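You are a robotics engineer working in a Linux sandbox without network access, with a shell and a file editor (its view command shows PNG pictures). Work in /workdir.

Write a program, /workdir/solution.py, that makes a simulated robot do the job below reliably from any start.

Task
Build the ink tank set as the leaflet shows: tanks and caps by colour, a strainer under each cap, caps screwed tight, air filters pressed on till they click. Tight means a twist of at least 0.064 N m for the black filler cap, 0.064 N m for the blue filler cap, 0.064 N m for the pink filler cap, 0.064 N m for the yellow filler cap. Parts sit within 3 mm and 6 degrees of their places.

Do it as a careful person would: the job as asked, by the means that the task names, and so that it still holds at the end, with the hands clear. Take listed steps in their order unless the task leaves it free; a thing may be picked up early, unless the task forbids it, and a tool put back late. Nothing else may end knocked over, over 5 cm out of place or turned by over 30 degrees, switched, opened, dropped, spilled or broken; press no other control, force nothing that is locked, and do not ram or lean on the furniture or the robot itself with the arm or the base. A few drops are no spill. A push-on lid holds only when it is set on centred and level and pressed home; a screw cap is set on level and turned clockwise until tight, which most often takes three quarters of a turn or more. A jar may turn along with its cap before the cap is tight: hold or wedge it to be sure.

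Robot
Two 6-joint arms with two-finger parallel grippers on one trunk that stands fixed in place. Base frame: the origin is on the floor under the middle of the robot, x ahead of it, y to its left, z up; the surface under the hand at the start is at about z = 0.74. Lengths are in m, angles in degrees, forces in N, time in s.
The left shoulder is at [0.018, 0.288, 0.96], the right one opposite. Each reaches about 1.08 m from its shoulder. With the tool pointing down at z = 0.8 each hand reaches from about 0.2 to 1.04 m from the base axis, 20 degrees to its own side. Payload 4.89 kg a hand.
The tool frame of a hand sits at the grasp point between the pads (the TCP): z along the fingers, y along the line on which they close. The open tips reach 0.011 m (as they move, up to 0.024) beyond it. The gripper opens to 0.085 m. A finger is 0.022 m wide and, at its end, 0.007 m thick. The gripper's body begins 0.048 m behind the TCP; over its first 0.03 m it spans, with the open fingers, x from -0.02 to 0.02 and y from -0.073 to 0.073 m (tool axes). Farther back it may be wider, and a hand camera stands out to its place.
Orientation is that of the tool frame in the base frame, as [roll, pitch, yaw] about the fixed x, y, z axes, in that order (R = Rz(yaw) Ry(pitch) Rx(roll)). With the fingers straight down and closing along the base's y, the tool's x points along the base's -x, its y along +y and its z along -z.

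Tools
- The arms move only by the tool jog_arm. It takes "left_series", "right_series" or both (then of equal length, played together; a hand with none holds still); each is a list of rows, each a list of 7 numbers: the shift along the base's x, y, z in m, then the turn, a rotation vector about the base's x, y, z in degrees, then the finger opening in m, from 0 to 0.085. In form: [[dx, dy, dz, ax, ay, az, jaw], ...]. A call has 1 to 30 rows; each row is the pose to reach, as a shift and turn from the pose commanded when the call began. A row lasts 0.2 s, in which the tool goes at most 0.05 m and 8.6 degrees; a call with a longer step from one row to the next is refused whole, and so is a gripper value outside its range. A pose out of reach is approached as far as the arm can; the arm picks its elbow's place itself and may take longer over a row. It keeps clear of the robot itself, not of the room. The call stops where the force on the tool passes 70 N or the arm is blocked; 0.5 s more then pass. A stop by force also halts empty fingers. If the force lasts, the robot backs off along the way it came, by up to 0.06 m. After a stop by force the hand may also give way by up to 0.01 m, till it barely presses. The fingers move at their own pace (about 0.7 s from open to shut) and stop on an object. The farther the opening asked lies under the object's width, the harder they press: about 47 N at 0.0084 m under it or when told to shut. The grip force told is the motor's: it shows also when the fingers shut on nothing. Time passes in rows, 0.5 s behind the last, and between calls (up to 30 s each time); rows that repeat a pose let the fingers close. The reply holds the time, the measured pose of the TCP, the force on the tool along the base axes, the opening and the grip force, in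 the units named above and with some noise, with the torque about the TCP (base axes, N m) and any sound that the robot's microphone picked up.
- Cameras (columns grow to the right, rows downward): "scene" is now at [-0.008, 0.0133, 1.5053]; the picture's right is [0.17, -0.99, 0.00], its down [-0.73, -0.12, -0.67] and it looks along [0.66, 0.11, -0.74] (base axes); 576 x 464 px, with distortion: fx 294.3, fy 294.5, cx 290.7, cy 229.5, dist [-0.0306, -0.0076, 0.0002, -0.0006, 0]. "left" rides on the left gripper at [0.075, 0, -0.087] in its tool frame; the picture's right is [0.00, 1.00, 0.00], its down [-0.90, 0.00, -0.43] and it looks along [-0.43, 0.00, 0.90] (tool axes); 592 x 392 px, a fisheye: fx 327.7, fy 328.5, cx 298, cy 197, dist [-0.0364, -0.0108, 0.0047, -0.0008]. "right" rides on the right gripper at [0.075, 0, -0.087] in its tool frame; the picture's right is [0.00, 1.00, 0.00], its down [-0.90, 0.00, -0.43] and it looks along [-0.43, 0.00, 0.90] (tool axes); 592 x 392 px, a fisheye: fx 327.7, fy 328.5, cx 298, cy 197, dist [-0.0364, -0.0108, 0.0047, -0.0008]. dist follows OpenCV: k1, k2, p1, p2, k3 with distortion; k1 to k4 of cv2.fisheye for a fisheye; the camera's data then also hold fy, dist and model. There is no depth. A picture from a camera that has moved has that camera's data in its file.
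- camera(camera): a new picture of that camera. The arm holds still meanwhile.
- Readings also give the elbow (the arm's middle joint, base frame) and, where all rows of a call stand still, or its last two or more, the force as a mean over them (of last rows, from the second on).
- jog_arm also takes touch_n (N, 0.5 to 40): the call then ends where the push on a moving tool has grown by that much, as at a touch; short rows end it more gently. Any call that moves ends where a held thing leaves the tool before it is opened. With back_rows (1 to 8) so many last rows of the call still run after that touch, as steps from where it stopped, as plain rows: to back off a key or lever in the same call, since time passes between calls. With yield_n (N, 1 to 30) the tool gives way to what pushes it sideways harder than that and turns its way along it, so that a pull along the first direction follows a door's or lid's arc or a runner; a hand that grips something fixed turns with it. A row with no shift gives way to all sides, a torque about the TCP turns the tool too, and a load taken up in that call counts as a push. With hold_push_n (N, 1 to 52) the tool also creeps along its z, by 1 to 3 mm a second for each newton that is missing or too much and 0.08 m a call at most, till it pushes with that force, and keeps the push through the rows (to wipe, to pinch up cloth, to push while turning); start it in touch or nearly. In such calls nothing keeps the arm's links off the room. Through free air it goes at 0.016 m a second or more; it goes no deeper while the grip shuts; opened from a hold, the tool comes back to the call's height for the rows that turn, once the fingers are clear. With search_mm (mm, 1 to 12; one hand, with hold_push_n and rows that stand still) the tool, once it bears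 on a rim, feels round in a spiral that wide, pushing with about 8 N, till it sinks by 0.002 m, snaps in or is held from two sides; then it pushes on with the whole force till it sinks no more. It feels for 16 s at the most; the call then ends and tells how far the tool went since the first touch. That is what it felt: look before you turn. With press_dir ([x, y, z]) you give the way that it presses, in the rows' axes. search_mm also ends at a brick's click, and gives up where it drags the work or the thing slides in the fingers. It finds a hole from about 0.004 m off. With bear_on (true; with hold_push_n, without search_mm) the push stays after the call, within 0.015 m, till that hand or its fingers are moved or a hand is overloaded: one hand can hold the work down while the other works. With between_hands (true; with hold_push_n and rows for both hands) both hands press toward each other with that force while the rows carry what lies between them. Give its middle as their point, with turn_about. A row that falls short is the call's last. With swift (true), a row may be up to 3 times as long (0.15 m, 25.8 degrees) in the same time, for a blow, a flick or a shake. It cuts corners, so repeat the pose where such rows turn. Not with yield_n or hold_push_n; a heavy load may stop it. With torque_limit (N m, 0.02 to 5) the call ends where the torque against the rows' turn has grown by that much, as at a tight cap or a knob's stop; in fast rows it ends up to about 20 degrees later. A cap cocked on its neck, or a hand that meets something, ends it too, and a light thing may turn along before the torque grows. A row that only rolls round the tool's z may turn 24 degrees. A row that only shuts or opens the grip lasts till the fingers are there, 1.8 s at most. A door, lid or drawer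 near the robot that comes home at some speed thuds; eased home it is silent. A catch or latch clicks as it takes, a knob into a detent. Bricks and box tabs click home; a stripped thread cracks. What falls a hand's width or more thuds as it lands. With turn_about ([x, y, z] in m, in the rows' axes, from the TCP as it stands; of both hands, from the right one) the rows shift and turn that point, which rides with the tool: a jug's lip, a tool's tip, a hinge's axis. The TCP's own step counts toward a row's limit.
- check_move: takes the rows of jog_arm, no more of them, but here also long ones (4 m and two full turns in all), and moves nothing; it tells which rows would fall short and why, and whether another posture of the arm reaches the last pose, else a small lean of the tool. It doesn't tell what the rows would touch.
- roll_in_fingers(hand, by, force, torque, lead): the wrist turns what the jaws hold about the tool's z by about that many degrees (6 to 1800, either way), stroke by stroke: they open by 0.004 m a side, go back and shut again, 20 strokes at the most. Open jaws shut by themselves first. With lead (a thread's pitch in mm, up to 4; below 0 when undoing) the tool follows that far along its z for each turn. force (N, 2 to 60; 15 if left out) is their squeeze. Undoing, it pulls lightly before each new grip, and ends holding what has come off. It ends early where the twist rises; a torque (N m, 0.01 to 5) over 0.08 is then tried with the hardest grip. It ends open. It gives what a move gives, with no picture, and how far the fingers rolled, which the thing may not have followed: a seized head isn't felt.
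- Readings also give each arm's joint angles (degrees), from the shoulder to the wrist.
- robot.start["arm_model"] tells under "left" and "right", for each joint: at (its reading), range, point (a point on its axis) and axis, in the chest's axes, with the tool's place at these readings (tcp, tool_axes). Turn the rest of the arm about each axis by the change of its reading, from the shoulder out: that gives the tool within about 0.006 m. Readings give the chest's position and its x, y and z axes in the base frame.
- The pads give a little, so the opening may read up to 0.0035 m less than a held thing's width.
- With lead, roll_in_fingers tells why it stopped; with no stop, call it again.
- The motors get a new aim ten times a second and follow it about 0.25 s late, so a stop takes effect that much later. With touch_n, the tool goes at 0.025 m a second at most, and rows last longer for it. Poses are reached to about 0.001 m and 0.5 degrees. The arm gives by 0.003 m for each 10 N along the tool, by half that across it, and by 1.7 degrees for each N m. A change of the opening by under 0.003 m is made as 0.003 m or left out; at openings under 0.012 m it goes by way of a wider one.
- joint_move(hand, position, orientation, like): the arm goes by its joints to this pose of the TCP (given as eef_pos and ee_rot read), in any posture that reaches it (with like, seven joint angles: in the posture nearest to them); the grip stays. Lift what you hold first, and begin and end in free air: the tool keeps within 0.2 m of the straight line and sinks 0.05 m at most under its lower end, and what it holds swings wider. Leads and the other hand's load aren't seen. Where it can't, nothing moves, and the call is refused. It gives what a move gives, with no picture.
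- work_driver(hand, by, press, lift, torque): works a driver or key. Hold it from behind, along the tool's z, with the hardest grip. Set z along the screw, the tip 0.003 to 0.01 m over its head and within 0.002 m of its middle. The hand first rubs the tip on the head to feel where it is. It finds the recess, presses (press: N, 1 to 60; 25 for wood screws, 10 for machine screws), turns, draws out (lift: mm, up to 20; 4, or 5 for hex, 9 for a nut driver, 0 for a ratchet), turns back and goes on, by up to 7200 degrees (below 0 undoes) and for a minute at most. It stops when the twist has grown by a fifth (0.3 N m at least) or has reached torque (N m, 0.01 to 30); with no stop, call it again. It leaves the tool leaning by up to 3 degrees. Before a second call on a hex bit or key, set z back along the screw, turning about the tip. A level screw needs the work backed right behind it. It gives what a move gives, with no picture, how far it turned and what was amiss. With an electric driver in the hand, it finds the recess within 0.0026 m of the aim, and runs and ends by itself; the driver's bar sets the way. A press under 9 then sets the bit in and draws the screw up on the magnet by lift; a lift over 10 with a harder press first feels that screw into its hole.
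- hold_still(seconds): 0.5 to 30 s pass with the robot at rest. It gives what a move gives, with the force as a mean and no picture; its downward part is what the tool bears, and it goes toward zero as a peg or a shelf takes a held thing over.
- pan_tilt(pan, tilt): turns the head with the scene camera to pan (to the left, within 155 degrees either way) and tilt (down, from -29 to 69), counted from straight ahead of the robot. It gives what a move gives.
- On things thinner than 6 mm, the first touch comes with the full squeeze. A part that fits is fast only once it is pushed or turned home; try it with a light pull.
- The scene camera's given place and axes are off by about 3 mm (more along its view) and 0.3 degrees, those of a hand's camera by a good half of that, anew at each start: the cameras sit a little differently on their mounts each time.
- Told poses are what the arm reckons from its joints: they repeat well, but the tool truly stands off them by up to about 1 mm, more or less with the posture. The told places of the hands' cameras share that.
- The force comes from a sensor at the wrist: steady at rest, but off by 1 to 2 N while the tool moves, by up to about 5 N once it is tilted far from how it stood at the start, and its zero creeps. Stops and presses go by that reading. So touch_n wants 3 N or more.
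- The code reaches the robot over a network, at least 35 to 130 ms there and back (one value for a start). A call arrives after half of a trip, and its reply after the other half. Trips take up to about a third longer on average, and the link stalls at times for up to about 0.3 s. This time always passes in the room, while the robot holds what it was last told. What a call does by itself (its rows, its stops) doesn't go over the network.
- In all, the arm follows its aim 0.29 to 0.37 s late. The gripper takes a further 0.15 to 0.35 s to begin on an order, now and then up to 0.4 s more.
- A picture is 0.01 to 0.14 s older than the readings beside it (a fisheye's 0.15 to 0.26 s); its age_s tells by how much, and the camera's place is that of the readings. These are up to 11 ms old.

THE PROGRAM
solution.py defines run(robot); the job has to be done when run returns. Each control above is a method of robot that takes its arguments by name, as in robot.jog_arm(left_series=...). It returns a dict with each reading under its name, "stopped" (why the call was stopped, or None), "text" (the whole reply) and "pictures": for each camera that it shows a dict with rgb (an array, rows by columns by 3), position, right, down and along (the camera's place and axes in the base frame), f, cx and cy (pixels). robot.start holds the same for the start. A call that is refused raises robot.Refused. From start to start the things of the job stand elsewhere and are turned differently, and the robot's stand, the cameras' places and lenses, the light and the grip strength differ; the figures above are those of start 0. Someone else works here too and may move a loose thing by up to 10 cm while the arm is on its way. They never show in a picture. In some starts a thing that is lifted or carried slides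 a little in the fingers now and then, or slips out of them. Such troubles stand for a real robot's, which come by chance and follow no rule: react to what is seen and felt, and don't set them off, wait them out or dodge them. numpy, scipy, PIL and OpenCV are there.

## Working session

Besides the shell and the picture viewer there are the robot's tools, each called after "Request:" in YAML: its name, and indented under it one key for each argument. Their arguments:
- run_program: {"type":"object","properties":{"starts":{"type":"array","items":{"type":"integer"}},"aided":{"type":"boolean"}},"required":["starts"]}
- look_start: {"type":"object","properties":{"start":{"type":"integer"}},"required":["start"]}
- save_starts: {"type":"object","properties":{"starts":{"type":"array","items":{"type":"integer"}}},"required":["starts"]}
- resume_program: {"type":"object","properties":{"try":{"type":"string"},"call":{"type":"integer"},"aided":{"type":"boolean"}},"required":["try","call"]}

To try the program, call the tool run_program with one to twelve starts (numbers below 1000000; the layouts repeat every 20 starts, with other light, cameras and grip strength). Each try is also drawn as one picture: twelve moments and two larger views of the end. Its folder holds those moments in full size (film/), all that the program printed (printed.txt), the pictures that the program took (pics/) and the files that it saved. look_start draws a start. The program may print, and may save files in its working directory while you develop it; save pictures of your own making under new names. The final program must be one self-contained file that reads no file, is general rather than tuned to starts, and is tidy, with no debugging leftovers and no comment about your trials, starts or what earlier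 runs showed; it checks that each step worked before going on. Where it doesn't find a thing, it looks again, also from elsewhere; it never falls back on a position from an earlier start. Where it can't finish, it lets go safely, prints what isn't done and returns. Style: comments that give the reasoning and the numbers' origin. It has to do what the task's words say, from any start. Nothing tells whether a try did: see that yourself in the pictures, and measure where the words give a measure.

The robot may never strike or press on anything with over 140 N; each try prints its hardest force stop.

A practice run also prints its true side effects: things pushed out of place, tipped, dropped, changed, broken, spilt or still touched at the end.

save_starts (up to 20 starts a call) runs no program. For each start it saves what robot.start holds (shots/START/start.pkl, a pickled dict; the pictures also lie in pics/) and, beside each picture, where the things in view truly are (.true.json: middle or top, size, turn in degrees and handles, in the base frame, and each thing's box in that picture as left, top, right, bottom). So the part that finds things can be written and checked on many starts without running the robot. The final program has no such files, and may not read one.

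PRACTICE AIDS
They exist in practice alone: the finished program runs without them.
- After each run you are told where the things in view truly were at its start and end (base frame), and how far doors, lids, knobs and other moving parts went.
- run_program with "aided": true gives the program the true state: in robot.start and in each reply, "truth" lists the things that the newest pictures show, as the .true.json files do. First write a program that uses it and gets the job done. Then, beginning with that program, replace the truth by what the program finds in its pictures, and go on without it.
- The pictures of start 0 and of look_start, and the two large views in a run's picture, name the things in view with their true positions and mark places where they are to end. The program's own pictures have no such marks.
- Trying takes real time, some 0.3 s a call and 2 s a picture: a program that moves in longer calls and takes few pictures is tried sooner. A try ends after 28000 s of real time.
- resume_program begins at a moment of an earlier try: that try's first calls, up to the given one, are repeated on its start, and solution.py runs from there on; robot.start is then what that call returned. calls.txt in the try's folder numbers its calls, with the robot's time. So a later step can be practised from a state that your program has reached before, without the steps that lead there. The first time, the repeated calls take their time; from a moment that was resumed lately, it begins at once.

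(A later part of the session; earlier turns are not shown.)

View /workdir/runs/012_start0/film.png

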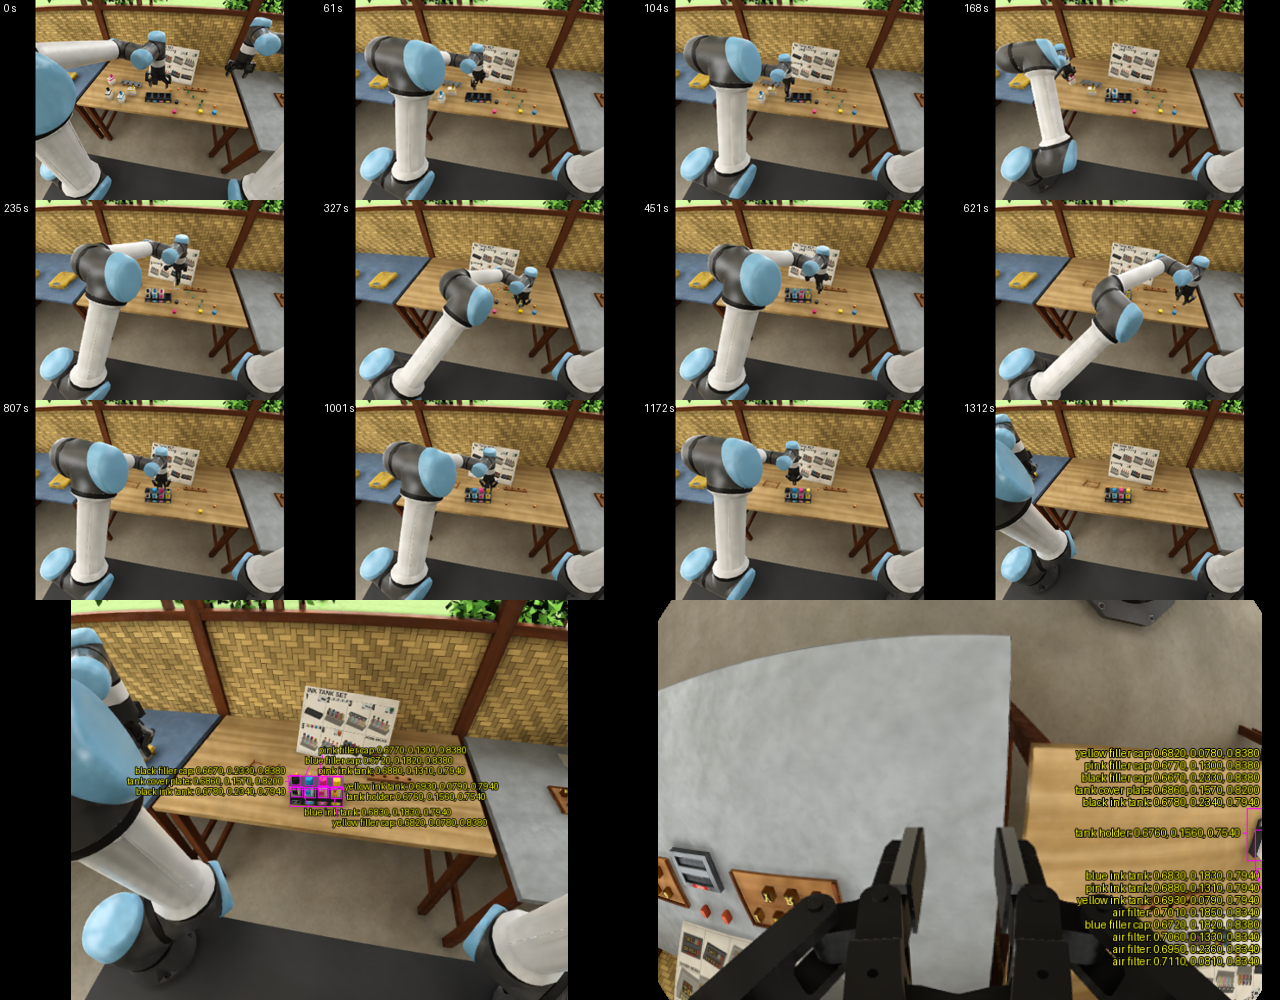

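```bash
cd /workdir && f=runs/012_start0/printed.txt; grep -n "Again\|Stopped\|Not done\|mount\|height\|held" $f | cut -c1-160; sed -n 1,100p $f | cut -c1-170
```

```text
52:    mount [-0.6  -0.36  2.31 -0.16  0.1   0.06]
65:    held (0.3 1.1 66.4) y-179.2 l179.5 ref (0.4 1.1 66.7) y-179.3 l179.2
97:    held (0.5 1.0 66.6) y-179.8 l179.6 ref (0.7 1.0 67.0) y-179.8 l179.3
130:    held (0.7 1.8 65.9) y-179.8 l179.6 ref (0.7 1.8 66.1) y-179.8 l179.5
174:    held (-0.3 1.0 66.1) y180.0 l179.9 ref (-0.3 1.0 66.4) y-180.0 l179.7
205:    held (-0.1 1.2 17.1) y0.1 l179.8 ref (-0.1 1.2 17.0) y0.1 l179.8
225:    height 0.3
232:    height 0.2
251:    held (0.1 0.8 42.9) y-180.0 l179.9 ref (-0.5 0.8 43.3) y-180.0 l179.4
283:    held (-0.3 0.9 42.4) y-180.0 l179.6 ref (-1.1 0.9 42.9) y180.0 l179.2
315:    held (0.2 1.4 42.7) y-180.0 l179.6 ref (-0.1 1.3 42.6) y-180.0 l178.7
347:    held (0.1 1.2 42.2) y180.0 l179.8 ref (-0.6 1.2 42.6) y-180.0 l178.9
379:    held (-0.9 0.1 35.4) y-180.0 l179.8 ref (-1.6 -0.0 36.4) y-180.0 l178.8
384:Again, since the black cap doesn't sit in the fingers as it did
390:Again, since the black cap doesn't sit in the fingers as it did
396:Again, since the black cap doesn't sit in the fingers as it did
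402:Again, since the black cap doesn't sit in the fingers as it did
408:Again, since the black cap doesn't sit in the fingers as it did
433:    held (-0.3 1.0 35.2) y-180.0 l179.6 ref (-1.2 1.0 35.7) y180.0 l174.6
475:  #292 t596 l twisted<stroke<screw n17 {'hold_push_n': 8, 'torque_limit': 0.08} -> (666.6 232.5 861.9) y-11.2 l0.4 F[ 0.1 -1.6  1.3] Tz-0.140 w28.8/22.3 g28
489:    height 0.2
508:    held (-0.4 0.4 35.4) y180.0 l179.8 ref (-0.8 0.4 35.6) y180.0 l178.7
550:  #351 t725 l twisted<stroke<screw n17 {'hold_push_n': 8, 'torque_limit': 0.08} -> (671.9 181.4 863.3) y-6.5 l0.4 F[1.  0.  1.7] Tz-0.090 w28.8/22.3 g28 ['s
574:    height 0.0
593:    held (-0.9 0.9 35.4) y180.0 l179.7 ref (-1.6 0.8 36.4) y-180.0 l179.6
647:  #432 t886 l twisted<stroke<screw n17 {'hold_push_n': 8, 'torque_limit': 0.08} -> (676.5 129.6 863.3) y-18.0 l0.4 F[ 1.  -0.3  2.1] Tz-0.120 w28.8/22.3 g28
663:    height 0.4
682:    held (-0.4 0.3 35.3) y180.0 l179.8 ref (-1.1 0.3 35.9) y180.0 l178.5
687:Again, since the yellow cap doesn't sit in the fingers as it did
712:    held (0.3 0.3 35.1) y180.0 l179.9 ref (-0.8 0.6 36.2) y180.0 l179.5
760:  #518 t1060 l twisted<stroke<screw n17 {'hold_push_n': 8, 'torque_limit': 0.08} -> (681.1 77.8 862.9) y-21.5 l0.6 F[ 1.9 -0.2  2.1] Tz-0.100 w28.4/22.3 g28
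776:    height 0.0
795:    held (-0.4 0.8 31.5) y180.0 l179.8 ref (-1.4 0.7 32.9) y180.0 l179.9
816:    height -0.3
835:    held (0.4 0.7 32.0) y180.0 l179.6 ref (-0.7 0.6 33.4) y180.0 l179.8
857:    height -0.2
876:    held (0.1 1.1 31.8) y-180.0 l179.8 ref (-0.9 1.1 33.2) y-180.0 l179.7
897:    height -0.3
918:    held (0.0 -0.6 31.7) y-180.0 l179.8 ref (-0.5 -0.8 31.7) y-180.0 l177.3
943:    held (-0.3 1.6 31.7) y-180.0 l179.8 ref (-0.8 1.6 32.1) y180.0 l179.2
964:    height -0.5
>> survey [] cpu 0
  #1 t3 r travel<survey n9  -> (469.8 -599.5 1080.1) y-0.1 l0.2 F[ 0.   0.5 -1. ] Tz0.000 w85.1/85.0 g0 
  #2 t6 l travel<survey n14  -> (729.3 549.8 1099.8) y-0.2 l21.2 F[-0.8 -0.1  1.5] Tz0.020 w85.1/85.0 g0 
  #3 l cam look<look<survey
  #4 t8 l travel<survey n7  -> (560.0 550.4 1060.2) y-0.0 l10.0 F[-0.1 -0.4  0.8] Tz0.000 w85.1/85.0 g0 
  #5 l cam look<look<survey
  #6 t10 l travel<survey n4  -> (470.1 599.8 1079.8) y-0.1 l0.3 F[ 0.6  0.3 -0.4] Tz0.000 w85.1/85.0 g0 
  #7 t14 r travel<survey n12  -> (559.8 -249.7 1060.0) y-0.1 l10.1 F[ 0.  -0.1  0. ] Tz0.010 w85.1/85.0 g0 
  #8 r cam look<look<survey
  #9 t16 r travel<survey n7  -> (730.5 -249.9 1099.9) y-0.1 l21.0 F[ 0.1  1.  -0.4] Tz0.070 w85.1/85.0 g0 
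  #10 r cam look<look<survey
  #11 t19 r travel<survey n11  -> (469.8 -599.9 1079.9) y-0.0 l0.1 F[-0.1 -0.2 -0.3] Tz0.000 w85.1/85.0 g0 
  #12 t23 l travel<survey n14  -> (559.8 119.8 1060.1) y-0.2 l9.8 F[-0.4  0.9  1.2] Tz0.020 w85.1/85.0 g0 
  #13 l cam look<look<survey
  #14 t25 l travel<survey n5  -> (716.3 126.5 1100.1) y0.2 l21.0 F[-2.3 -0.3  1.2] Tz-0.010 w85.1/85.0 g0 
  #15 t27 l travel<survey n5 {'touch_n': 6} -> (729.5 120.2 1100.3) y0.2 l21.1 F[-0.8 -0.5  1.1] Tz-0.010 w85.1/85.0 g0 
  #16 l cam look<look<survey
>> locate [''] cpu 1
    at leaflet (918.4 95.5 739.8) y-97.5 l30.0
    at holder (685.7 155.7 740.0) y-83.9 l0.0
    at cover plate (812.4 429.8 752.0) y-97.1 l0.0
    at yellow tank (692.2 376.3 740.0) y11.3 l0.1
    at pink tank (794.7 603.9 740.0) y67.5 l0.0
    at blue tank (603.6 432.4 740.0) y87.1 l0.1
    at black tank (627.6 547.7 740.0) y96.3 l0.1
    at strainer rack (825.6 -142.2 740.0) y90.0 l0.0
    at yellow cap (587.7 -176.4 740.0) y-0.0 l0.0
    at pink cap (558.2 14.0 740.0) y-0.0 l0.0
    at blue cap (598.4 -279.4 740.0) y-0.0 l0.0
    at black cap (656.2 6.0 740.0) y0.0 l0.0
    at strainer (726.7 -123.3 740.0) y-0.0 l0.0
    at strainer (689.3 -191.4 740.0) y-0.0 l0.0
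    at strainer (777.5 -80.0 740.0) y0.0 l0.0
    at strainer (642.2 -174.0 740.0) y0.0 l0.0
    at air filter (806.9 6.2 740.0) y0.0 l0.0
    at air filter (786.3 63.5 740.0) y-0.0 l0.0
    at air filter (649.6 -71.6 740.0) y-0.0 l0.0
    at air filter (657.2 -287.9 740.0) y0.0 l0.0
    at plate stand (812.4 429.8 740.0) y-97.1 l0.0
>> install ['black tank', 0] cpu 41
>> calibrate ['left'] cpu 41
  #17 t61 l travel<calibrate n18  -> (685.6 155.4 879.0) y-111.4 l0.1 F[-0.2  0.1 -0.1] Tz0.010 w85.1/85.0 g0 
  #18 l cam look<calibrate
    fit confirm<sight<calibrate 0.62/364 [-1.83  0.2   0.36 -0.14 -0.38  0.21] (685.7 157.5 740.4) y-83.7 l0.4
  #19 t65 l travel<calibrate n16  -> (685.5 155.3 879.1) y-11.7 l0.1 F[0.3 0.  0.6] Tz0.010 w85.1/85.0 g0 
  #20 l cam look<calibrate
    fit confirm<sight<calibrate 0.79/484 [ 0.3  -0.49  0.38 -0.08 -0.05 -0.41] (685.2 157.2 740.4) y-84.1 l0.1
  #21 t70 l travel<calibrate n16  -> (685.5 155.2 879.1) y88.3 l0.1 F[0.5 0.6 0.8] Tz0.000 w85.1/85.0 g0 
  #22 l cam look<calibrate
    fit confirm<sight<calibrate 0.72/371 [ 2.09  0.18  0.35 -0.25  0.32 -0.11] (685.6 155.1 740.4) y-84.2 l0.4
    fit calibrate 0.87/1214 [-1.18  0.69  0.1  -0.09  0.02  0.09] (686.2 156.4 740.1) y-84.2 l0.1
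    mount [-0.6  -0.36  2.31 -0.16  0.1   0.06]
>> pick ['black tank', ''] cpu 42
  #23 t73 l travel<pick<fetch n10  -> (627.3 548.4 885.1) y96.2 l0.3 F[-0.1  0.1  0.7] Tz0.030 w68.4/68.0 g0 
  #24 t75 l travel<pick<fetch n6 {'touch_n': 6} -> (627.9 548.2 862.1) y96.2 l0.3 F[0.2 0.9 0.6] Tz0.030 w68.4/68.0 g0 
  #25 l cam look<pick<fetch
    fit confirm<sight<pick 0.98/253 [-0.07 -1.49 -0.13 -0.01  0.04  0.45] (629.1 547.8 739.9) y96.7 l0.1
  #26 t76 l pick<fetch n1  -> (628.9 547.7 862.1) y96.7 l0.4 F[-0.6  0.3 -0.1] Tz0.020 w68.4/68.0 g0 
  #27 t80 l pick<fetch n15 {'touch_n': 5} -> (629.2 547.9 806.0) y96.7 l0.4 F[-0.7  0.8  0.4] Tz0.010 w68.4/68.0 g0 
  #28 t82 l set_jaw<pick<fetch n3  -> (629.2 547.8 806.2) y96.7 l0.4 F[-0.2  0.4  0.7] Tz0.000 w56.0/50.0 g28 
  #29 l cam look<pick<fetch
    fit confirm<pick<fetch 0.91/171 [-0.07  0.69 -0.07 -0.01  0.17 -0.79] (628.4 547.7 739.8) y95.9 l0.2
    fit fit_in_fingers<pick<fetch 0.95/171 [-0.15  0.02 -0.3   0.04  0.3   0.08] (628.4 547.5 739.5) y96.0 l0.5
  #30 t84 l pick<fetch n5  -> (629.1 548.0 862.2) y96.7 l0.3 F[ 0.   0.8 -0.8] Tz0.010 w56.0/50.0 g27 
    held (0.3 1.1 66.4) y-179.2 l179.5 ref (0.4 1.1 66.7) y-179.3 l179.2
>> insert ['left', 'black tank', '', 0] cpu 42
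  #31 t89 l travel<view_set<insert n21  -> (674.9 239.0 933.9) y-51.9 l0.2 F[ 0.5  0.3 -0.7] Tz0.000 w56.0/50.0 g27 
  #32 t91 l travel<view_set<insert n6  -> (684.3 174.4 934.3) y-83.2 l0.4 F[ 0.3  0.1 -0.5] Tz0.020 w56.0/50.0 g27 
  #33 l cam look<look<view_set
    fit fit_in_fingers<look<view_set 0.84/171 [-2.29 -0.54 -0.27  0.55  0.42  0.43] (684.4 176.5 867.7) y-83.5 l0.7
    fit confirm<sight<view_set 0.92/200 [-0.28 -0.19  0.08 -0.11  0.05  0.14] (686.0 156.6 740.1) y-84.0 l0.1
  #34 t92 l travel<insert n3  -> (678.2 232.6 934.4) y-83.7 l0.8 F[-0.1 -0.3 -0.6] Tz0.010 w56.0/50.0 g27 
  #35 t97 l travel<insert n20 {'touch_n': 6} -> (678.4 232.3 840.7) y-83.7 l0.7 F[0.3 0.6 0.4] Tz0.010 w56.0/50.0 g27 
  #36 t98 l insert n2  -> (678.5 232.5 837.4) y-83.7 l0.7 F[0.2 0.2 0.4] Tz0.000 w56.0/50.0 g27 
  #37 t104 l insert n21 {'touch_n': 4} -> (678.2 232.3 814.3) y-83.7 l0.7 F[0.5 0.2 1.1] Tz0.010 w56.0/50.0 g27 ["stopped in row 21 (left hand): the force on the tool cha
  #38 t105 l ease<insert n1  -> (678.2 232.3 814.3) y-83.7 l0.7 F[ 0.4 -0.3  1.1] Tz0.020 w56.0/50.0 g27 
  #39 t106 l set_jaw<let_go<insert n3  -> (678.2 232.3 814.3) y-83.7 l0.7 F[0.5 0.  0.9] Tz0.010 w66.1/66.0 g0 
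  #40 t108 l let_go<insert n4  -> (678.1 232.5 885.6) y-83.7 l0.7 F[-0.2  0.1  0.6] Tz0.000 w66.1/66.0 g0 
>> inspect ['left', 'black tank'] cpu 42
  #41 t112 l travel<view_set<inspect n15  -> (697.4 236.0 886.2) y6.0 l0.2 F[0.2 0.1 0.5] Tz0.000 w66.1/66.0 g0 
  #42 l cam look<look<view_set
    fit confirm<sight<view_set 0.91/716 [-0.39 -0.56 -0.19 -0.03 -0.19  0.17] (685.4 156.9 739.8) y-83.8 l0.2
    fit inspect 0.98/233 [-0.35  0.46 -0.28  0.33 -0.01  0.02] (677.4 234.9 747.7) y-83.8 l0.3
>> install ['blue tank', 1] cpu 42
>> pick ['blue tank', ''] cpu 42
  #43 t115 l travel<pick<fetch n12  -> (603.1 432.0 885.1) y87.3 l0.2 F[0.4 0.2 0. ] Tz0.010 w68.8/68.0 g0 
  #44 t117 l travel<pick<fetch n6 {'touch_n': 6} -> (602.9 432.1 862.6) y87.4 l0.1 F[0.4 0.7 1.1] Tz0.020 w68.8/68.0 g0 
  #45 l cam look<pick<fetch
    fit confirm<sight<pick 0.99/293 [ 0.97 -2.26 -0.13 -0.02  0.1   0.7 ] (606.0 433.3 739.9) y87.8 l0.1
  #46 t119 l pick<fetch n1  -> (605.7 433.5 862.6) y87.9 l0.1 F[-0.2  0.1  0.1] Tz0.010 w68.8/68.0 g0 
  #47 t122 l pick<fetch n15 {'touch_n': 5} -> (605.9 433.5 806.3) y87.9 l0.1 F[ 1.5 -0.1  0.2] Tz0.000 w68.8/68.0 g0 
  #48 t124 l set_jaw<pick<fetch n3  -> (605.9 433.4 806.4) y87.9 l0.2 F[1.7 0.2 0.3] Tz0.000 w56.0/50.0 g24 
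  #49 l cam look<pick<fetch
    fit confirm<pick<fetch 0.91/185 [-0.11  0.94 -0.09  0.02  0.14 -0.19] (605.0 433.2 739.8) y87.7 l0.2
    fit fit_in_fingers<pick<fetch 0.98/185 [-0.19  0.02 -0.36  0.04  0.35  0.04] (605.0 433.0 739.4) y87.7 l0.5
  #50 t126 l pick<fetch n5  -> (605.3 433.3 861.6) y87.9 l0.1 F[ 0.1  0.6 -0.3] Tz0.000 w56.0/50.0 g24 
    held (0.5 1.0 66.6) y-179.8 l179.6 ref (0.7 1.0 67.0) y-179.8 l179.3
>> insert ['left', 'blue tank', '', 1] cpu 42
  #51 t131 l travel<view_set<insert n21  -> (677.3 165.3 934.6) y-60.0 l0.5 F[0.2 0.8 0.2] Tz-0.010 w56.0/50.0 g24 
  #52 t133 l travel<view_set<insert n5  -> (688.6 123.0 934.3) y-83.4 l0.4 F[-0.1  0.  -0.4] Tz0.000 w56.0/50.0 g24 
```

```bash
cd /workdir && f=runs/012_start0/printed.txt; sed -n 376,492p $f | cut -c1-215 | grep -v "^>> free\|^>> set_down"
```

```text
    fit confirm<pick<fetch 0.75/52 [ 0.1  -0.19 -0.06 -0.01  0.    0.  ] (657.5 7.4 739.9) y0.0 l0.0
    fit fit_in_fingers<pick<fetch 0.87/54 [ 0.68 -0.07 -1.    0.05 -1.15  0.  ] (657.6 6.7 738.9) y-74.9 l1.2
  #228 t462 l pick<fetch n2  -> (657.4 7.2 798.3) y-74.9 l0.2 F[-0.1  0.  -0.2] Tz0.020 w28.4/22.3 g27 
    held (-0.9 0.1 35.4) y-180.0 l179.8 ref (-1.6 -0.0 36.4) y-180.0 l178.8
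>> insert ['left', 'black cap', '', 0] cpu 47
  #229 t466 l travel<view_set<insert n16  -> (685.1 235.7 903.1) y6.0 l0.2 F[ 0.3 -0.7 -0.1] Tz0.000 w28.4/22.3 g27 
  #230 l cam look<look<view_set
    fit fit_in_fingers<look<view_set 0.24/55 [ 0.47  0.03 -0.95 -0.01  0.15  0.  ] (686.6 235.9 866.7) y6.0 l0.1
Again, since the black cap doesn't sit in the fingers as it did
  #231 t469 l travel<set_down<free_hands n7  -> (796.9 152.1 903.3) y-10.5 l0.2 F[ 0.1  0.1 -0.2] Tz0.000 w28.4/22.3 g28 
  #232 l cam look<look<set_down
    fit fit_in_fingers<look<set_down 0.25/55 [ 0.82  0.03 -1.34 -0.02 -2.04 -0.  ] (798.8 151.8 866.5) y-10.5 l2.2
Again, since the black cap doesn't sit in the fingers as it did
  #233 t471 l travel<set_down<free_hands n4  -> (796.9 152.1 903.4) y-10.5 l0.2 F[-0.1  0.2 -0.2] Tz0.000 w28.4/22.3 g27 
  #234 l cam look<look<set_down
    fit fit_in_fingers<look<set_down 0.25/55 [ 0.94  0.04 -1.39 -0.02 -1.96 -0.  ] (798.9 151.8 866.6) y-10.5 l2.2
Again, since the black cap doesn't sit in the fingers as it did
  #235 t472 l travel<set_down<free_hands n4  -> (796.9 152.1 903.4) y-10.5 l0.2 F[ 0.   0.3 -0.2] Tz0.000 w28.4/22.3 g27 
  #236 l cam look<look<set_down
    fit fit_in_fingers<look<set_down 0.27/55 [ 0.82  0.02 -1.32 -0.01 -2.18 -0.  ] (798.8 151.8 866.6) y-10.5 l2.4
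Again, since the black cap doesn't sit in the fingers as it did
  #237 t474 l travel<set_down<free_hands n4  -> (796.9 152.2 903.4) y-10.5 l0.2 F[-0.2  0.5 -0.1] Tz0.010 w28.4/22.3 g28 
  #238 l cam look<look<set_down
    fit fit_in_fingers<look<set_down 0.27/55 [ 0.97  0.04 -1.44 -0.02 -2.05 -0.  ] (798.9 151.9 866.5) y-10.5 l2.3
Again, since the black cap doesn't sit in the fingers as it did
  #239 t476 l travel<set_down<free_hands n4  -> (797.7 152.2 903.3) y-10.0 l0.2 F[-0.2  0.6  0.3] Tz0.010 w28.4/22.3 g28 
  #240 l cam look<look<set_down
    fit fit_in_fingers<look<set_down 0.46/56 [ 0.73  0.3  -1.1  -0.11 -2.03  0.  ] (799.5 152.2 866.8) y-10.0 l2.2
  #241 t477 l travel<set_down<free_hands n2  -> (797.7 152.2 903.3) y-10.0 l0.2 F[-0.1  0.8  0.1] Tz0.010 w28.4/22.3 g28 
  #242 t483 l travel<set_down<free_hands n21 {'touch_n': 6} -> (797.4 152.0 798.5) y-10.0 l0.4 F[-0.4  0.7 -0.1] Tz0.000 w28.4/22.3 g27 
  #243 t484 l travel<set_down<free_hands n4 {'touch_n': 6} -> (797.3 152.1 783.6) y-10.0 l0.4 F[-0.6 -0.2  1. ] Tz0.000 w28.4/22.3 g28 
  #244 t487 l set_down<free_hands n15 {'touch_n': 4} -> (797.2 152.2 775.3) y-10.0 l0.4 F[ 0.1 -0.1  0.6] Tz0.020 w28.4/22.3 g27 ["stopped in row 13 (left hand): the force on the tool changed by as much as was asked
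  #245 t488 l ease<set_down<free_hands n1  -> (797.1 152.2 775.3) y-10.0 l0.4 F[0.1 0.4 0.5] Tz0.020 w28.4/22.3 g28 
  #246 t490 l set_jaw<let_go<set_down n3  -> (797.1 152.2 775.2) y-10.3 l0.2 F[0.  0.7 0.3] Tz0.010 w38.3/38.4 g0 
  #247 t492 l let_go<set_down<free_hands n6  -> (797.2 152.2 891.5) y-10.3 l0.2 F[-0.3  0.6  0.1] Tz0.010 w38.3/38.4 g0 
>> pick ['black cap', ''] cpu 48
  #248 t494 l travel<pick<fetch n2  -> (798.4 152.4 891.4) y-10.3 l0.2 F[-0.3 -0.1  0.2] Tz0.010 w41.6/40.8 g0 
  #249 t498 l travel<pick<fetch n20 {'touch_n': 6} -> (798.5 152.2 798.7) y-10.3 l0.2 F[0.3 0.4 1. ] Tz0.010 w41.6/40.8 g0 
  #250 l cam look<pick<fetch
    fit confirm<sight<pick 0.93/86 [ 0.33  1.06 -0.06 -0.02 -0.02  0.  ] (798.7 153.1 739.9) y-10.2 l0.0
  #251 t500 l pick<fetch n1  -> (798.5 153.4 799.0) y-10.3 l0.2 F[0.5 0.3 0.3] Tz0.000 w41.6/40.8 g0 
  #252 t502 l pick<fetch n6 {'touch_n': 5} -> (798.4 153.4 775.1) y-10.3 l0.2 F[0.3 0.1 0.5] Tz0.000 w41.6/40.8 g0 
  #253 t504 l set_jaw<pick<fetch n3  -> (798.3 153.4 775.1) y-10.3 l0.4 F[ 0.  -0.1  0.2] Tz0.010 w28.4/22.3 g27 
  #254 l cam look<pick<fetch
    fit confirm<pick<fetch 0.70/64 [-0.22  1.43 -0.05 -0.01 -0.01  0.  ] (798.7 154.5 739.9) y-10.2 l0.0
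    fit fit_in_fingers<pick<fetch 0.67/63 [ 0.89 -0.04 -0.45  0.01 -5.21  0.  ] (799.6 154.3 739.4) y-10.3 l5.2
  #255 t505 l pick<fetch n2  -> (798.5 153.1 798.6) y-10.3 l0.4 F[-0.2 -0.7 -0.7] Tz-0.020 w28.4/22.3 g27 
    held (-0.3 1.0 35.2) y-180.0 l179.6 ref (-1.2 1.0 35.7) y180.0 l174.6
>> insert ['left', 'black cap', '', 0] cpu 48
  #256 t508 l travel<view_set<insert n9  -> (685.9 234.0 902.8) y6.3 l0.1 F[ 0.2  0.  -0.2] Tz0.010 w28.4/22.3 g27 
  #257 l cam look<look<view_set
    fit fit_in_fingers<look<view_set 0.83/64 [ 0.82  0.26 -1.16 -0.14 -0.86 -0.01] (686.9 235.4 866.4) y6.3 l1.1
    fit confirm<sight<view_set 0.79/1312 [ 0.48 -0.35  0.11 -0.01 -0.17 -0.1 ] (684.9 156.6 740.1) y-84.0 l0.2
    fit insert 0.50/28 [-0.63 -1.03  0.    0.    0.    0.  ] (675.6 234.7 748.0) y-84.0 l0.0
  #258 t509 l travel<insert n2  -> (665.9 231.7 903.0) y6.2 l0.1 F[0.7 0.5 0.2] Tz0.000 w28.4/22.3 g27 
  #259 t511 l travel<insert n4 {'touch_n': 6} -> (666.0 231.5 889.4) y6.2 l0.1 F[ 0.4  0.  -0.2] Tz0.030 w28.4/22.3 g28 
  #260 t512 l insert n2  -> (666.0 231.2 886.3) y6.2 l0.7 F[-0.5 -0.3  0.5] Tz0.010 w28.4/22.3 g26 
  #261 t517 l insert n21 {'touch_n': 4} -> (666.0 231.5 866.6) y6.2 l0.6 F[-0.1  0.1  1.3] Tz0.020 w28.4/22.3 g28 ["stopped in row 21 (left hand): the force on the tool changed by as much as was asked; the commanded
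  #262 t518 l ease<insert n1  -> (666.0 231.4 866.6) y6.2 l0.6 F[-0.1  0.   0.9] Tz0.020 w28.4/22.3 g27 
  #263 t520 l set_jaw<let_go<insert n3  -> (666.0 231.5 866.6) y6.2 l0.6 F[-0.1  0.   0.6] Tz0.020 w38.3/38.4 g0 
  #264 t521 l let_go<insert n2  -> (665.8 231.7 891.4) y6.2 l0.6 F[-0.2 -0.8 -0.3] Tz-0.010 w38.3/38.4 g0 
>> screw ['left', 'black cap'] cpu 48
  #265 t526 l travel<screw n20  -> (665.9 233.1 891.1) y154.6 l0.1 F[ 0.6  0.5 -0.1] Tz0.000 w41.6/40.8 g0 
  #266 t528 l travel<screw n7 {'touch_n': 6} -> (666.1 233.1 863.5) y154.6 l0.1 F[ 0.3 -0.3  0.9] Tz-0.010 w41.6/40.8 g0 
  #267 t529 l screw n1  -> (665.9 233.1 863.6) y154.9 l0.2 F[ 0.4 -0.2  0.3] Tz0.000 w41.6/40.8 g0 
  #268 t530 l twist<screw n0 {'seconds': 1.0} -> (665.9 233.2 863.6) y154.9 l0.2 F[ 0.5 -0.2  0.4] Tz-0.010 w41.6/40.8 g0 
  #269 t532 l set_jaw<screw n3  -> (665.9 233.2 863.6) y154.9 l0.2 F[ 0.4 -0.4  0.1] Tz0.000 w28.8/22.3 g28 
  #270 t537 l twisted<stroke<screw n18 {'hold_push_n': 8, 'torque_limit': 0.08} -> (666.7 232.9 862.3) y15.1 l0.5 F[ 1.  -0.9  7.4] Tz0.020 w28.8/22.3 g28 
  #271 t539 l twist<stroke<screw n0 {'seconds': 1.0} -> (666.7 233.0 862.3) y15.0 l0.4 F[ 0.8 -0.9  7. ] Tz0.020 w28.8/22.3 g28 
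  #272 t543 l twisted<stroke<screw n17 {'hold_push_n': 8, 'torque_limit': 0.08} -> (666.1 232.3 861.0) y-119.9 l0.2 F[-2.1 -1.7  8.8] Tz0.020 w28.8/22.3 g27 
  #273 t545 l twist<stroke<screw n0 {'seconds': 1.0} -> (666.3 232.3 861.0) y-119.9 l0.3 F[-1.1 -1.5  9. ] Tz0.010 w28.8/22.3 g27 
  #274 t546 l ease<screw n1  -> (666.3 232.6 861.2) y-119.9 l0.4 F[-0.3 -1.4  2.8] Tz0.010 w28.8/22.3 g27 
  #275 t548 l set_jaw<screw n3  -> (666.4 233.3 860.5) y-119.9 l0.2 F[-0.3  0.4 -0.2] Tz0.000 w40.9/40.8 g0 
  #276 t553 l screw n21  -> (666.3 233.6 862.4) y44.9 l0.1 F[-0.3 -0.5  0.5] Tz-0.010 w40.9/40.8 g0 
  #277 t556 l screw n14  -> (665.8 233.2 863.4) y154.9 l0.1 F[-1.1 -0.3  0. ] Tz-0.010 w40.9/40.8 g0 
  #278 t558 l twist<screw n0 {'seconds': 1.0} -> (665.8 233.2 863.3) y154.9 l0.1 F[-1.  -0.2  0. ] Tz-0.010 w40.9/40.8 g0 
  #279 t560 l set_jaw<screw n3  -> (665.8 233.2 863.4) y154.9 l0.1 F[-0.8 -0.3  0.3] Tz-0.010 w28.8/22.3 g26 
  #280 t564 l twisted<stroke<screw n18 {'hold_push_n': 8, 'torque_limit': 0.08} -> (667.2 232.7 862.2) y15.1 l0.1 F[ 2.1 -0.3  6.3] Tz0.010 w28.8/22.3 g26 
  #281 t566 l twist<stroke<screw n0 {'seconds': 1.0} -> (667.2 232.7 862.2) y15.0 l0.1 F[ 1.6 -0.2  6. ] Tz0.010 w28.8/22.3 g27 
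  #282 t571 l twisted<stroke<screw n17 {'hold_push_n': 8, 'torque_limit': 0.08} -> (665.6 232.6 861.0) y-119.8 l0.4 F[-0.9 -2.7  6.4] Tz0.000 w28.8/22.3 g26 
  #283 t572 l twist<stroke<screw n0 {'seconds': 1.0} -> (665.7 232.6 861.0) y-119.9 l0.4 F[-0.6 -2.2  6.3] Tz0.000 w28.8/22.3 g26 
  #284 t573 l ease<screw n1  -> (665.8 232.9 861.1) y-119.9 l0.4 F[ 0.3 -2.3  2.6] Tz0.000 w28.8/22.3 g26 
  #285 t575 l set_jaw<screw n3  -> (666.1 233.1 860.0) y-119.9 l0.2 F[0.5 0.1 1. ] Tz0.010 w41.2/40.8 g0 
  #286 t580 l screw n21  -> (666.2 233.0 862.0) y44.8 l0.1 F[-0.1  0.6  0.4] Tz-0.020 w41.6/40.8 g0 
  #287 t584 l screw n14  -> (666.1 233.2 863.2) y154.9 l0.0 F[-0.1 -0.1  0.1] Tz0.000 w41.6/40.8 g0 
  #288 t585 l twist<screw n0 {'seconds': 1.0} -> (666.1 233.2 863.2) y154.8 l0.0 F[-0.4 -0.1 -0.1] Tz0.010 w41.6/40.8 g0 
  #289 t588 l set_jaw<screw n3  -> (666.1 233.2 863.2) y154.9 l0.0 F[-0.3  0.   0. ] Tz0.000 w28.8/22.3 g28 
  #290 t592 l twisted<stroke<screw n18 {'hold_push_n': 8, 'torque_limit': 0.08} -> (666.9 232.9 861.9) y14.9 l0.3 F[ 1.  -1.1  8.9] Tz0.030 w28.8/22.3 g28 
  #291 t594 l twist<stroke<screw n0 {'seconds': 1.0} -> (666.8 232.9 861.9) y14.8 l0.3 F[ 0.3 -1.4  8.7] Tz0.030 w28.8/22.3 g28 
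  #292 t596 l twisted<stroke<screw n17 {'hold_push_n': 8, 'torque_limit': 0.08} -> (666.6 232.5 861.9) y-11.2 l0.4 F[ 0.1 -1.6  1.3] Tz-0.140 w28.8/22.3 g28 ['stopped in row 5 (left hand): the torque grew by the amo
  #293 t597 l twist<stroke<screw n0 {'seconds': 1.0} -> (666.7 232.5 861.9) y-10.8 l0.4 F[-0.1 -1.4  0.7] Tz-0.150 w28.8/22.3 g28 
  #294 t598 l twisted<stroke<screw n1 {'hold_push_n': 12} -> (666.9 232.4 861.6) y-14.2 l0.4 F[-1.7 -0.5 10.5] Tz0.110 w28.8/22.3 g28 
  #295 t600 l twist<stroke<screw n0 {'seconds': 1.0} -> (667.0 232.4 861.6) y-14.3 l0.4 F[-1.8 -0.8 10.6] Tz0.080 w28.8/22.3 g28 
  #296 t601 l twisted<stroke<screw n1 {'hold_push_n': 12} -> (667.3 232.3 861.4) y-18.1 l0.5 F[-1.6 -0.1 10.9] Tz0.200 w28.8/22.3 g28 
  #297 t602 l twist<stroke<screw n0 {'seconds': 1.0} -> (667.4 232.4 861.4) y-18.1 l0.5 F[-1.2 -0.4 10.6] Tz0.200 w28.8/22.3 g28 
  #298 t604 l ease<screw n1  -> (667.1 232.7 861.5) y-18.2 l0.6 F[ 1.8 -1.6  4. ] Tz0.170 w28.8/22.3 g28 
  #299 t606 l set_jaw<screw n3  -> (667.2 232.5 861.6) y-18.0 l0.6 F[ 0.4  0.3 -0.1] Tz-0.010 w40.9/40.8 g0 
  #300 t607 l screw n1  -> (667.1 232.6 889.1) y-18.5 l0.6 F[-0.4  0.1  0.1] Tz0.000 w41.2/40.8 g0 
>> feel ['left', ''] cpu 48
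  #301 t608 l travel<feel<screw n5  -> (665.6 233.1 892.0) y5.4 l0.1 F[-0.7  0.3  0.4] Tz0.010 w0.0/0.0 g28 
  #302 t610 l travel<feel<screw n3 {'touch_n': 6} -> (665.8 233.2 886.7) y5.9 l0.1 F[ 0.1 -0.4  0.1] Tz0.010 w0.0/0.0 g28 
  #303 t614 l feel<screw n17 {'touch_n': 4} -> (665.7 233.2 874.8) y5.9 l0.1 F[-0.2  0.5  1. ] Tz0.000 w0.0/0.0 g36 ["stopped in row 17 (left hand): the force on the tool changed by as much as was asked; the command
  #304 t615 l feel<screw n1  -> (665.9 233.2 892.4) y5.9 l0.1 F[ 0.2 -0.4  0.3] Tz-0.010 w0.0/0.0 g28 
    height 0.2
>> inspect ['left', 'black cap'] cpu 48
  #305 t616 l travel<view_set<inspect n4  -> (686.1 235.4 892.1) y5.9 l0.1 F[ 0.1  0.5 -0.2] Tz-0.020 w0.0/0.0 g28 
  #306 l cam look<look<view_set
```

```bash
cd /workdir && ls -l --time-style=full-iso runs/012_start0/pics/*.png | awk '{print $7,$9}' | sed 's/runs.012_start0.pics.//' | cut -c1-8,19- | head -30; head -12 runs/012_start0/calls.txt; ls runs/012_start0; nproc; grep -c camera runs/012_start0/calls.txt
```

```text
00:00:00 000_left.png
00:00:00 000_right.png
00:00:00 000_scene.png
00:00:00 004_left.png
00:00:00 006_left.png
00:00:00 010_right.png
00:00:00 011_scene.png
00:00:00 013_right.png
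00:00:00 017_left.png
00:00:00 021_left.png
00:00:00 024_left.png
00:00:00 026_left.png
00:00:00 029_left.png
00:00:00 033_left.png
00:00:00 038_left.png
00:00:00 043_left.png
00:00:00 055_left.png
00:00:00 058_left.png
00:00:00 063_left.png
00:00:00 069_left.png
00:00:00 081_left.png
00:00:00 085_left.png
00:00:00 090_left.png
00:00:00 094_left.png
00:00:00 119_left.png
00:00:00 123_left.png
00:00:00 127_left.png
00:00:00 131_left.png
00:00:00 141_left.png
00:00:00 145_left.png
1 2.6 s jog_arm
2 6.2 s jog_arm
3 6.3 s camera
4 8.5 s jog_arm
5 8.7 s camera
6 10.3 s jog_arm
7 13.5 s jog_arm
8 13.6 s camera
9 13.7 s camera
10 15.9 s jog_arm
11 16.1 s camera
12 19.1 s jog_arm
calls.txt
film
film.png
pics
printed.txt
solution.py
2
93
```

```bash
cd /workdir && f=runs/012_start0/printed.txt; sed -n 678,690p $f | cut -c1-170; sed -n 905,925p $f | cut -c1-170; grep -n camera runs/012_start0/calls.txt | awk -F: '{printf "%s ",$1}'; echo; ls runs/012_start0/pics/*.png | sed 's/.*\///' | tr '\n' ' '
```

```text
  #455 l cam look<pick<fetch
    fit confirm<pick<fetch 0.89/56 [ 0.18 -0.26 -0.07 -0.01 -0.02  0.  ] (590.6 -172.9 739.9) y0.0 l0.0
    fit fit_in_fingers<pick<fetch 1.00/57 [ 0.64  0.08 -0.56 -0.04 -1.65 -0.  ] (591.1 -173.3 739.3) y-45.2 l1.7
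  #456 t925 l pick<fetch n2  -> (590.4 -172.5 798.7) y-44.8 l0.4 F[ 0.7 -0.3 -0.3] Tz-0.040 w28.8/22.3 g27 
    held (-0.4 0.3 35.3) y180.0 l179.8 ref (-1.1 0.3 35.9) y180.0 l178.5
>> insert ['left', 'yellow cap', '', 3] cpu 51
  #457 t928 l travel<view_set<insert n12  -> (701.3 80.9 903.0) y6.3 l0.3 F[-0.1  0.5  0.6] Tz-0.010 w28.8/22.3 g28 
  #458 l cam look<look<view_set
    fit fit_in_fingers<look<view_set 0.32/65 [ 0.63  0.03  0.2  -0.01  1.17  0.  ] (702.5 81.3 867.9) y6.3 l1.1
Again, since the yellow cap doesn't sit in the fingers as it did
>> free_hands [] cpu 51
>> set_down ['left'] cpu 51
  #459 t930 l travel<set_down<free_hands n6  -> (797.5 152.3 903.7) y-10.1 l0.4 F[-0.1  0.  -0.4] Tz-0.010 w28.8/22.3 g27 
>> pick ['air filter', ''] cpu 55
  #611 t1222 l travel<pick<relocate n14  -> (469.6 599.6 1080.0) y0.1 l0.1 F[ 0.1 -0.7  0.3] Tz-0.020 w0.0/0.0 g36 
  #612 t1225 r travel<pick<relocate n11  -> (656.7 -287.4 892.5) y0.0 l0.3 F[-0.9  0.   0.2] Tz0.000 w29.2/29.2 g0 
  #613 t1230 r travel<pick<relocate n21 {'touch_n': 6} -> (657.0 -287.4 793.0) y0.0 l0.2 F[-0.7 -0.9  0.6] Tz0.010 w29.2/29.2 g0 
  #614 r cam look<pick<relocate
    fit confirm<sight<pick 0.86/79 [ 0.81  2.4  -0.03 -0.   -0.    0.  ] (658.0 -285.5 740.0) y0.0 l0.0
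  #615 t1232 r pick<relocate<fetch n1  -> (657.9 -285.1 793.3) y0.0 l0.2 F[-1.  -1.1  0.1] Tz0.000 w29.2/29.2 g0 
  #616 t1234 r pick<relocate<fetch n6 {'touch_n': 5} -> (658.1 -284.9 771.8) y0.0 l0.2 F[-0.2 -0.3  0.4] Tz0.000 w29.2/29.2 g0 
  #617 t1236 r set_jaw<pick<relocate n3  -> (658.1 -284.9 771.7) y0.0 l0.2 F[-0.1 -0.2  0.4] Tz0.010 w17.6/10.2 g28 
  #618 r cam look<pick<relocate
    fit confirm<pick<relocate 0.52/65 [-0.12 -0.8  -0.02  0.   -0.01  0.  ] (657.8 -286.3 740.0) y0.0 l0.0
    fit fit_in_fingers<pick<relocate 0.37/67 [ 0.56 -0.18 -0.01  0.14 -2.47  0.  ] (658.5 -285.7 740.0) y-0.0 l2.5
  #619 t1237 r pick<relocate<fetch n2  -> (657.9 -285.9 793.2) y0.0 l0.2 F[-0.9 -0.5  0.3] Tz-0.010 w17.6/10.2 g28 
    held (0.0 -0.6 31.7) y-180.0 l179.8 ref (-0.5 -0.8 31.7) y-180.0 l177.3
>> set_down ['right'] cpu 55
  #620 t1241 r travel<set_down<relocate n14  -> (781.1 99.7 899.5) y-62.7 l0.1 F[-0.2 -0.7 -0.4] Tz0.010 w17.6/10.2 g28 
  #621 r cam look<look<set_down
    fit fit_in_fingers<look<set_down 0.71/66 [ 1.57 -0.31 -1.11  0.26 -1.45  0.  ] (781.1 97.9 866.7) y-62.7 l1.8
  #622 t1242 r travel<set_down<relocate n2  -> (781.3 99.4 899.7) y-62.7 l0.1 F[-0.2 -0.5  0. ] Tz0.010 w17.6/10.2 g27 
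  #623 t1247 r travel<set_down<relocate n21 {'touch_n': 6} -> (796.2 110.6 798.9) y-62.7 l0.1 F[-0.3  0.2  0. ] Tz0.010 w17.6/10.2 g28 
  #624 t1249 r travel<set_down<relocate n5 {'touch_n': 6} -> (799.2 112.1 779.7) y-62.7 l0.3 F[-0.6 -0.8  0.2] Tz0.020 w17.6/10.2 g28 
3 5 8 9 11 14 17 19 21 23 26 30 34 43 46 50 54 64 67 71 75 96 99 103 106 115 118 122 125 145 148 152 155 164 167 171 174 183 186 190 193 202 205 209 212 221 224 228 231 233 235 237 239 241 251 255 258 307 310 314 317 376 379 383 386 449 452 456 459 461 471 475 478 535 538 542 545 560 563 567 570 586 589 593 596 611 615 619 622 633 637 640 655 
000_left.png 000_right.png 000_scene.png 004_left.png 006_left.png 010_right.png 011_scene.png 013_right.png 017_left.png 021_left.png 024_left.png 026_left.png 029_left.png 033_left.png 038_left.png 043_left.png 055_left.png 058_left.png 063_left.png 069_left.png 081_left.png 085_left.png 090_left.png 094_left.png 119_left.png 123_left.png 127_left.png 131_left.png 141_left.png 145_left.png 149_left.png 152_left.png 175_left.png 178_left.png 183_left.png 186_left.png 196_left.png 199_left.png 204_left.png 207_left.png 217_left.png 220_left.png 224_left.png 227_left.png 237_left.png 240_left.png 245_left.png 248_left.png 257_left.png 261_left.png 265_left.png 268_left.png 270_left.png 272_left.png 274_left.png 276_left.png 279_left.png 289_left.png 294_left.png 297_left.png 349_left.png 353_left.png 357_left.png 360_left.png 422_left.png 426_left.png 430_left.png 433_left.png 499_left.png 502_left.png 506_left.png 509_left.png 511_left.png 522_left.png 526_left.png 529_left.png 588_left.png 591_left.png 595_left.png 598_left.png 614_left.png 617_left.png 621_left.png 624_left.png 641_left.png 644_left.png 648_left.png 651_left.png 666_left.png 670_right.png 675_right.png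 678_right.png 689_left.png 693_left.png 696_left.png 712_left.png 
```

```bash
cd /workdir && python3 - <<'EOF'
import cv2,numpy as np
ims=[]
for n in ('265_left','268_left','270_left','506_left','509_left','675_right','595_left','598_left','183_left','186_left','357_left','360_left'):
    im=cv2.imread(f'runs/012_start0/pics/{n}.png')[150:330,200:400]
    im=(255*(im/255.)**0.7).astype(np.uint8)
    im=cv2.resize(im,None,fx=2.2,fy=2.2,interpolation=cv2.INTER_CUBIC); cv2.putText(im,n,(3,14),0,0.5,(0,255,255),1); ims.append(im)
cv2.imwrite('v/m.png',np.vstack([np.hstack(ims[i:i+4]) for i in (0,4,8)]))
EOF
```

```text
(no output)
```

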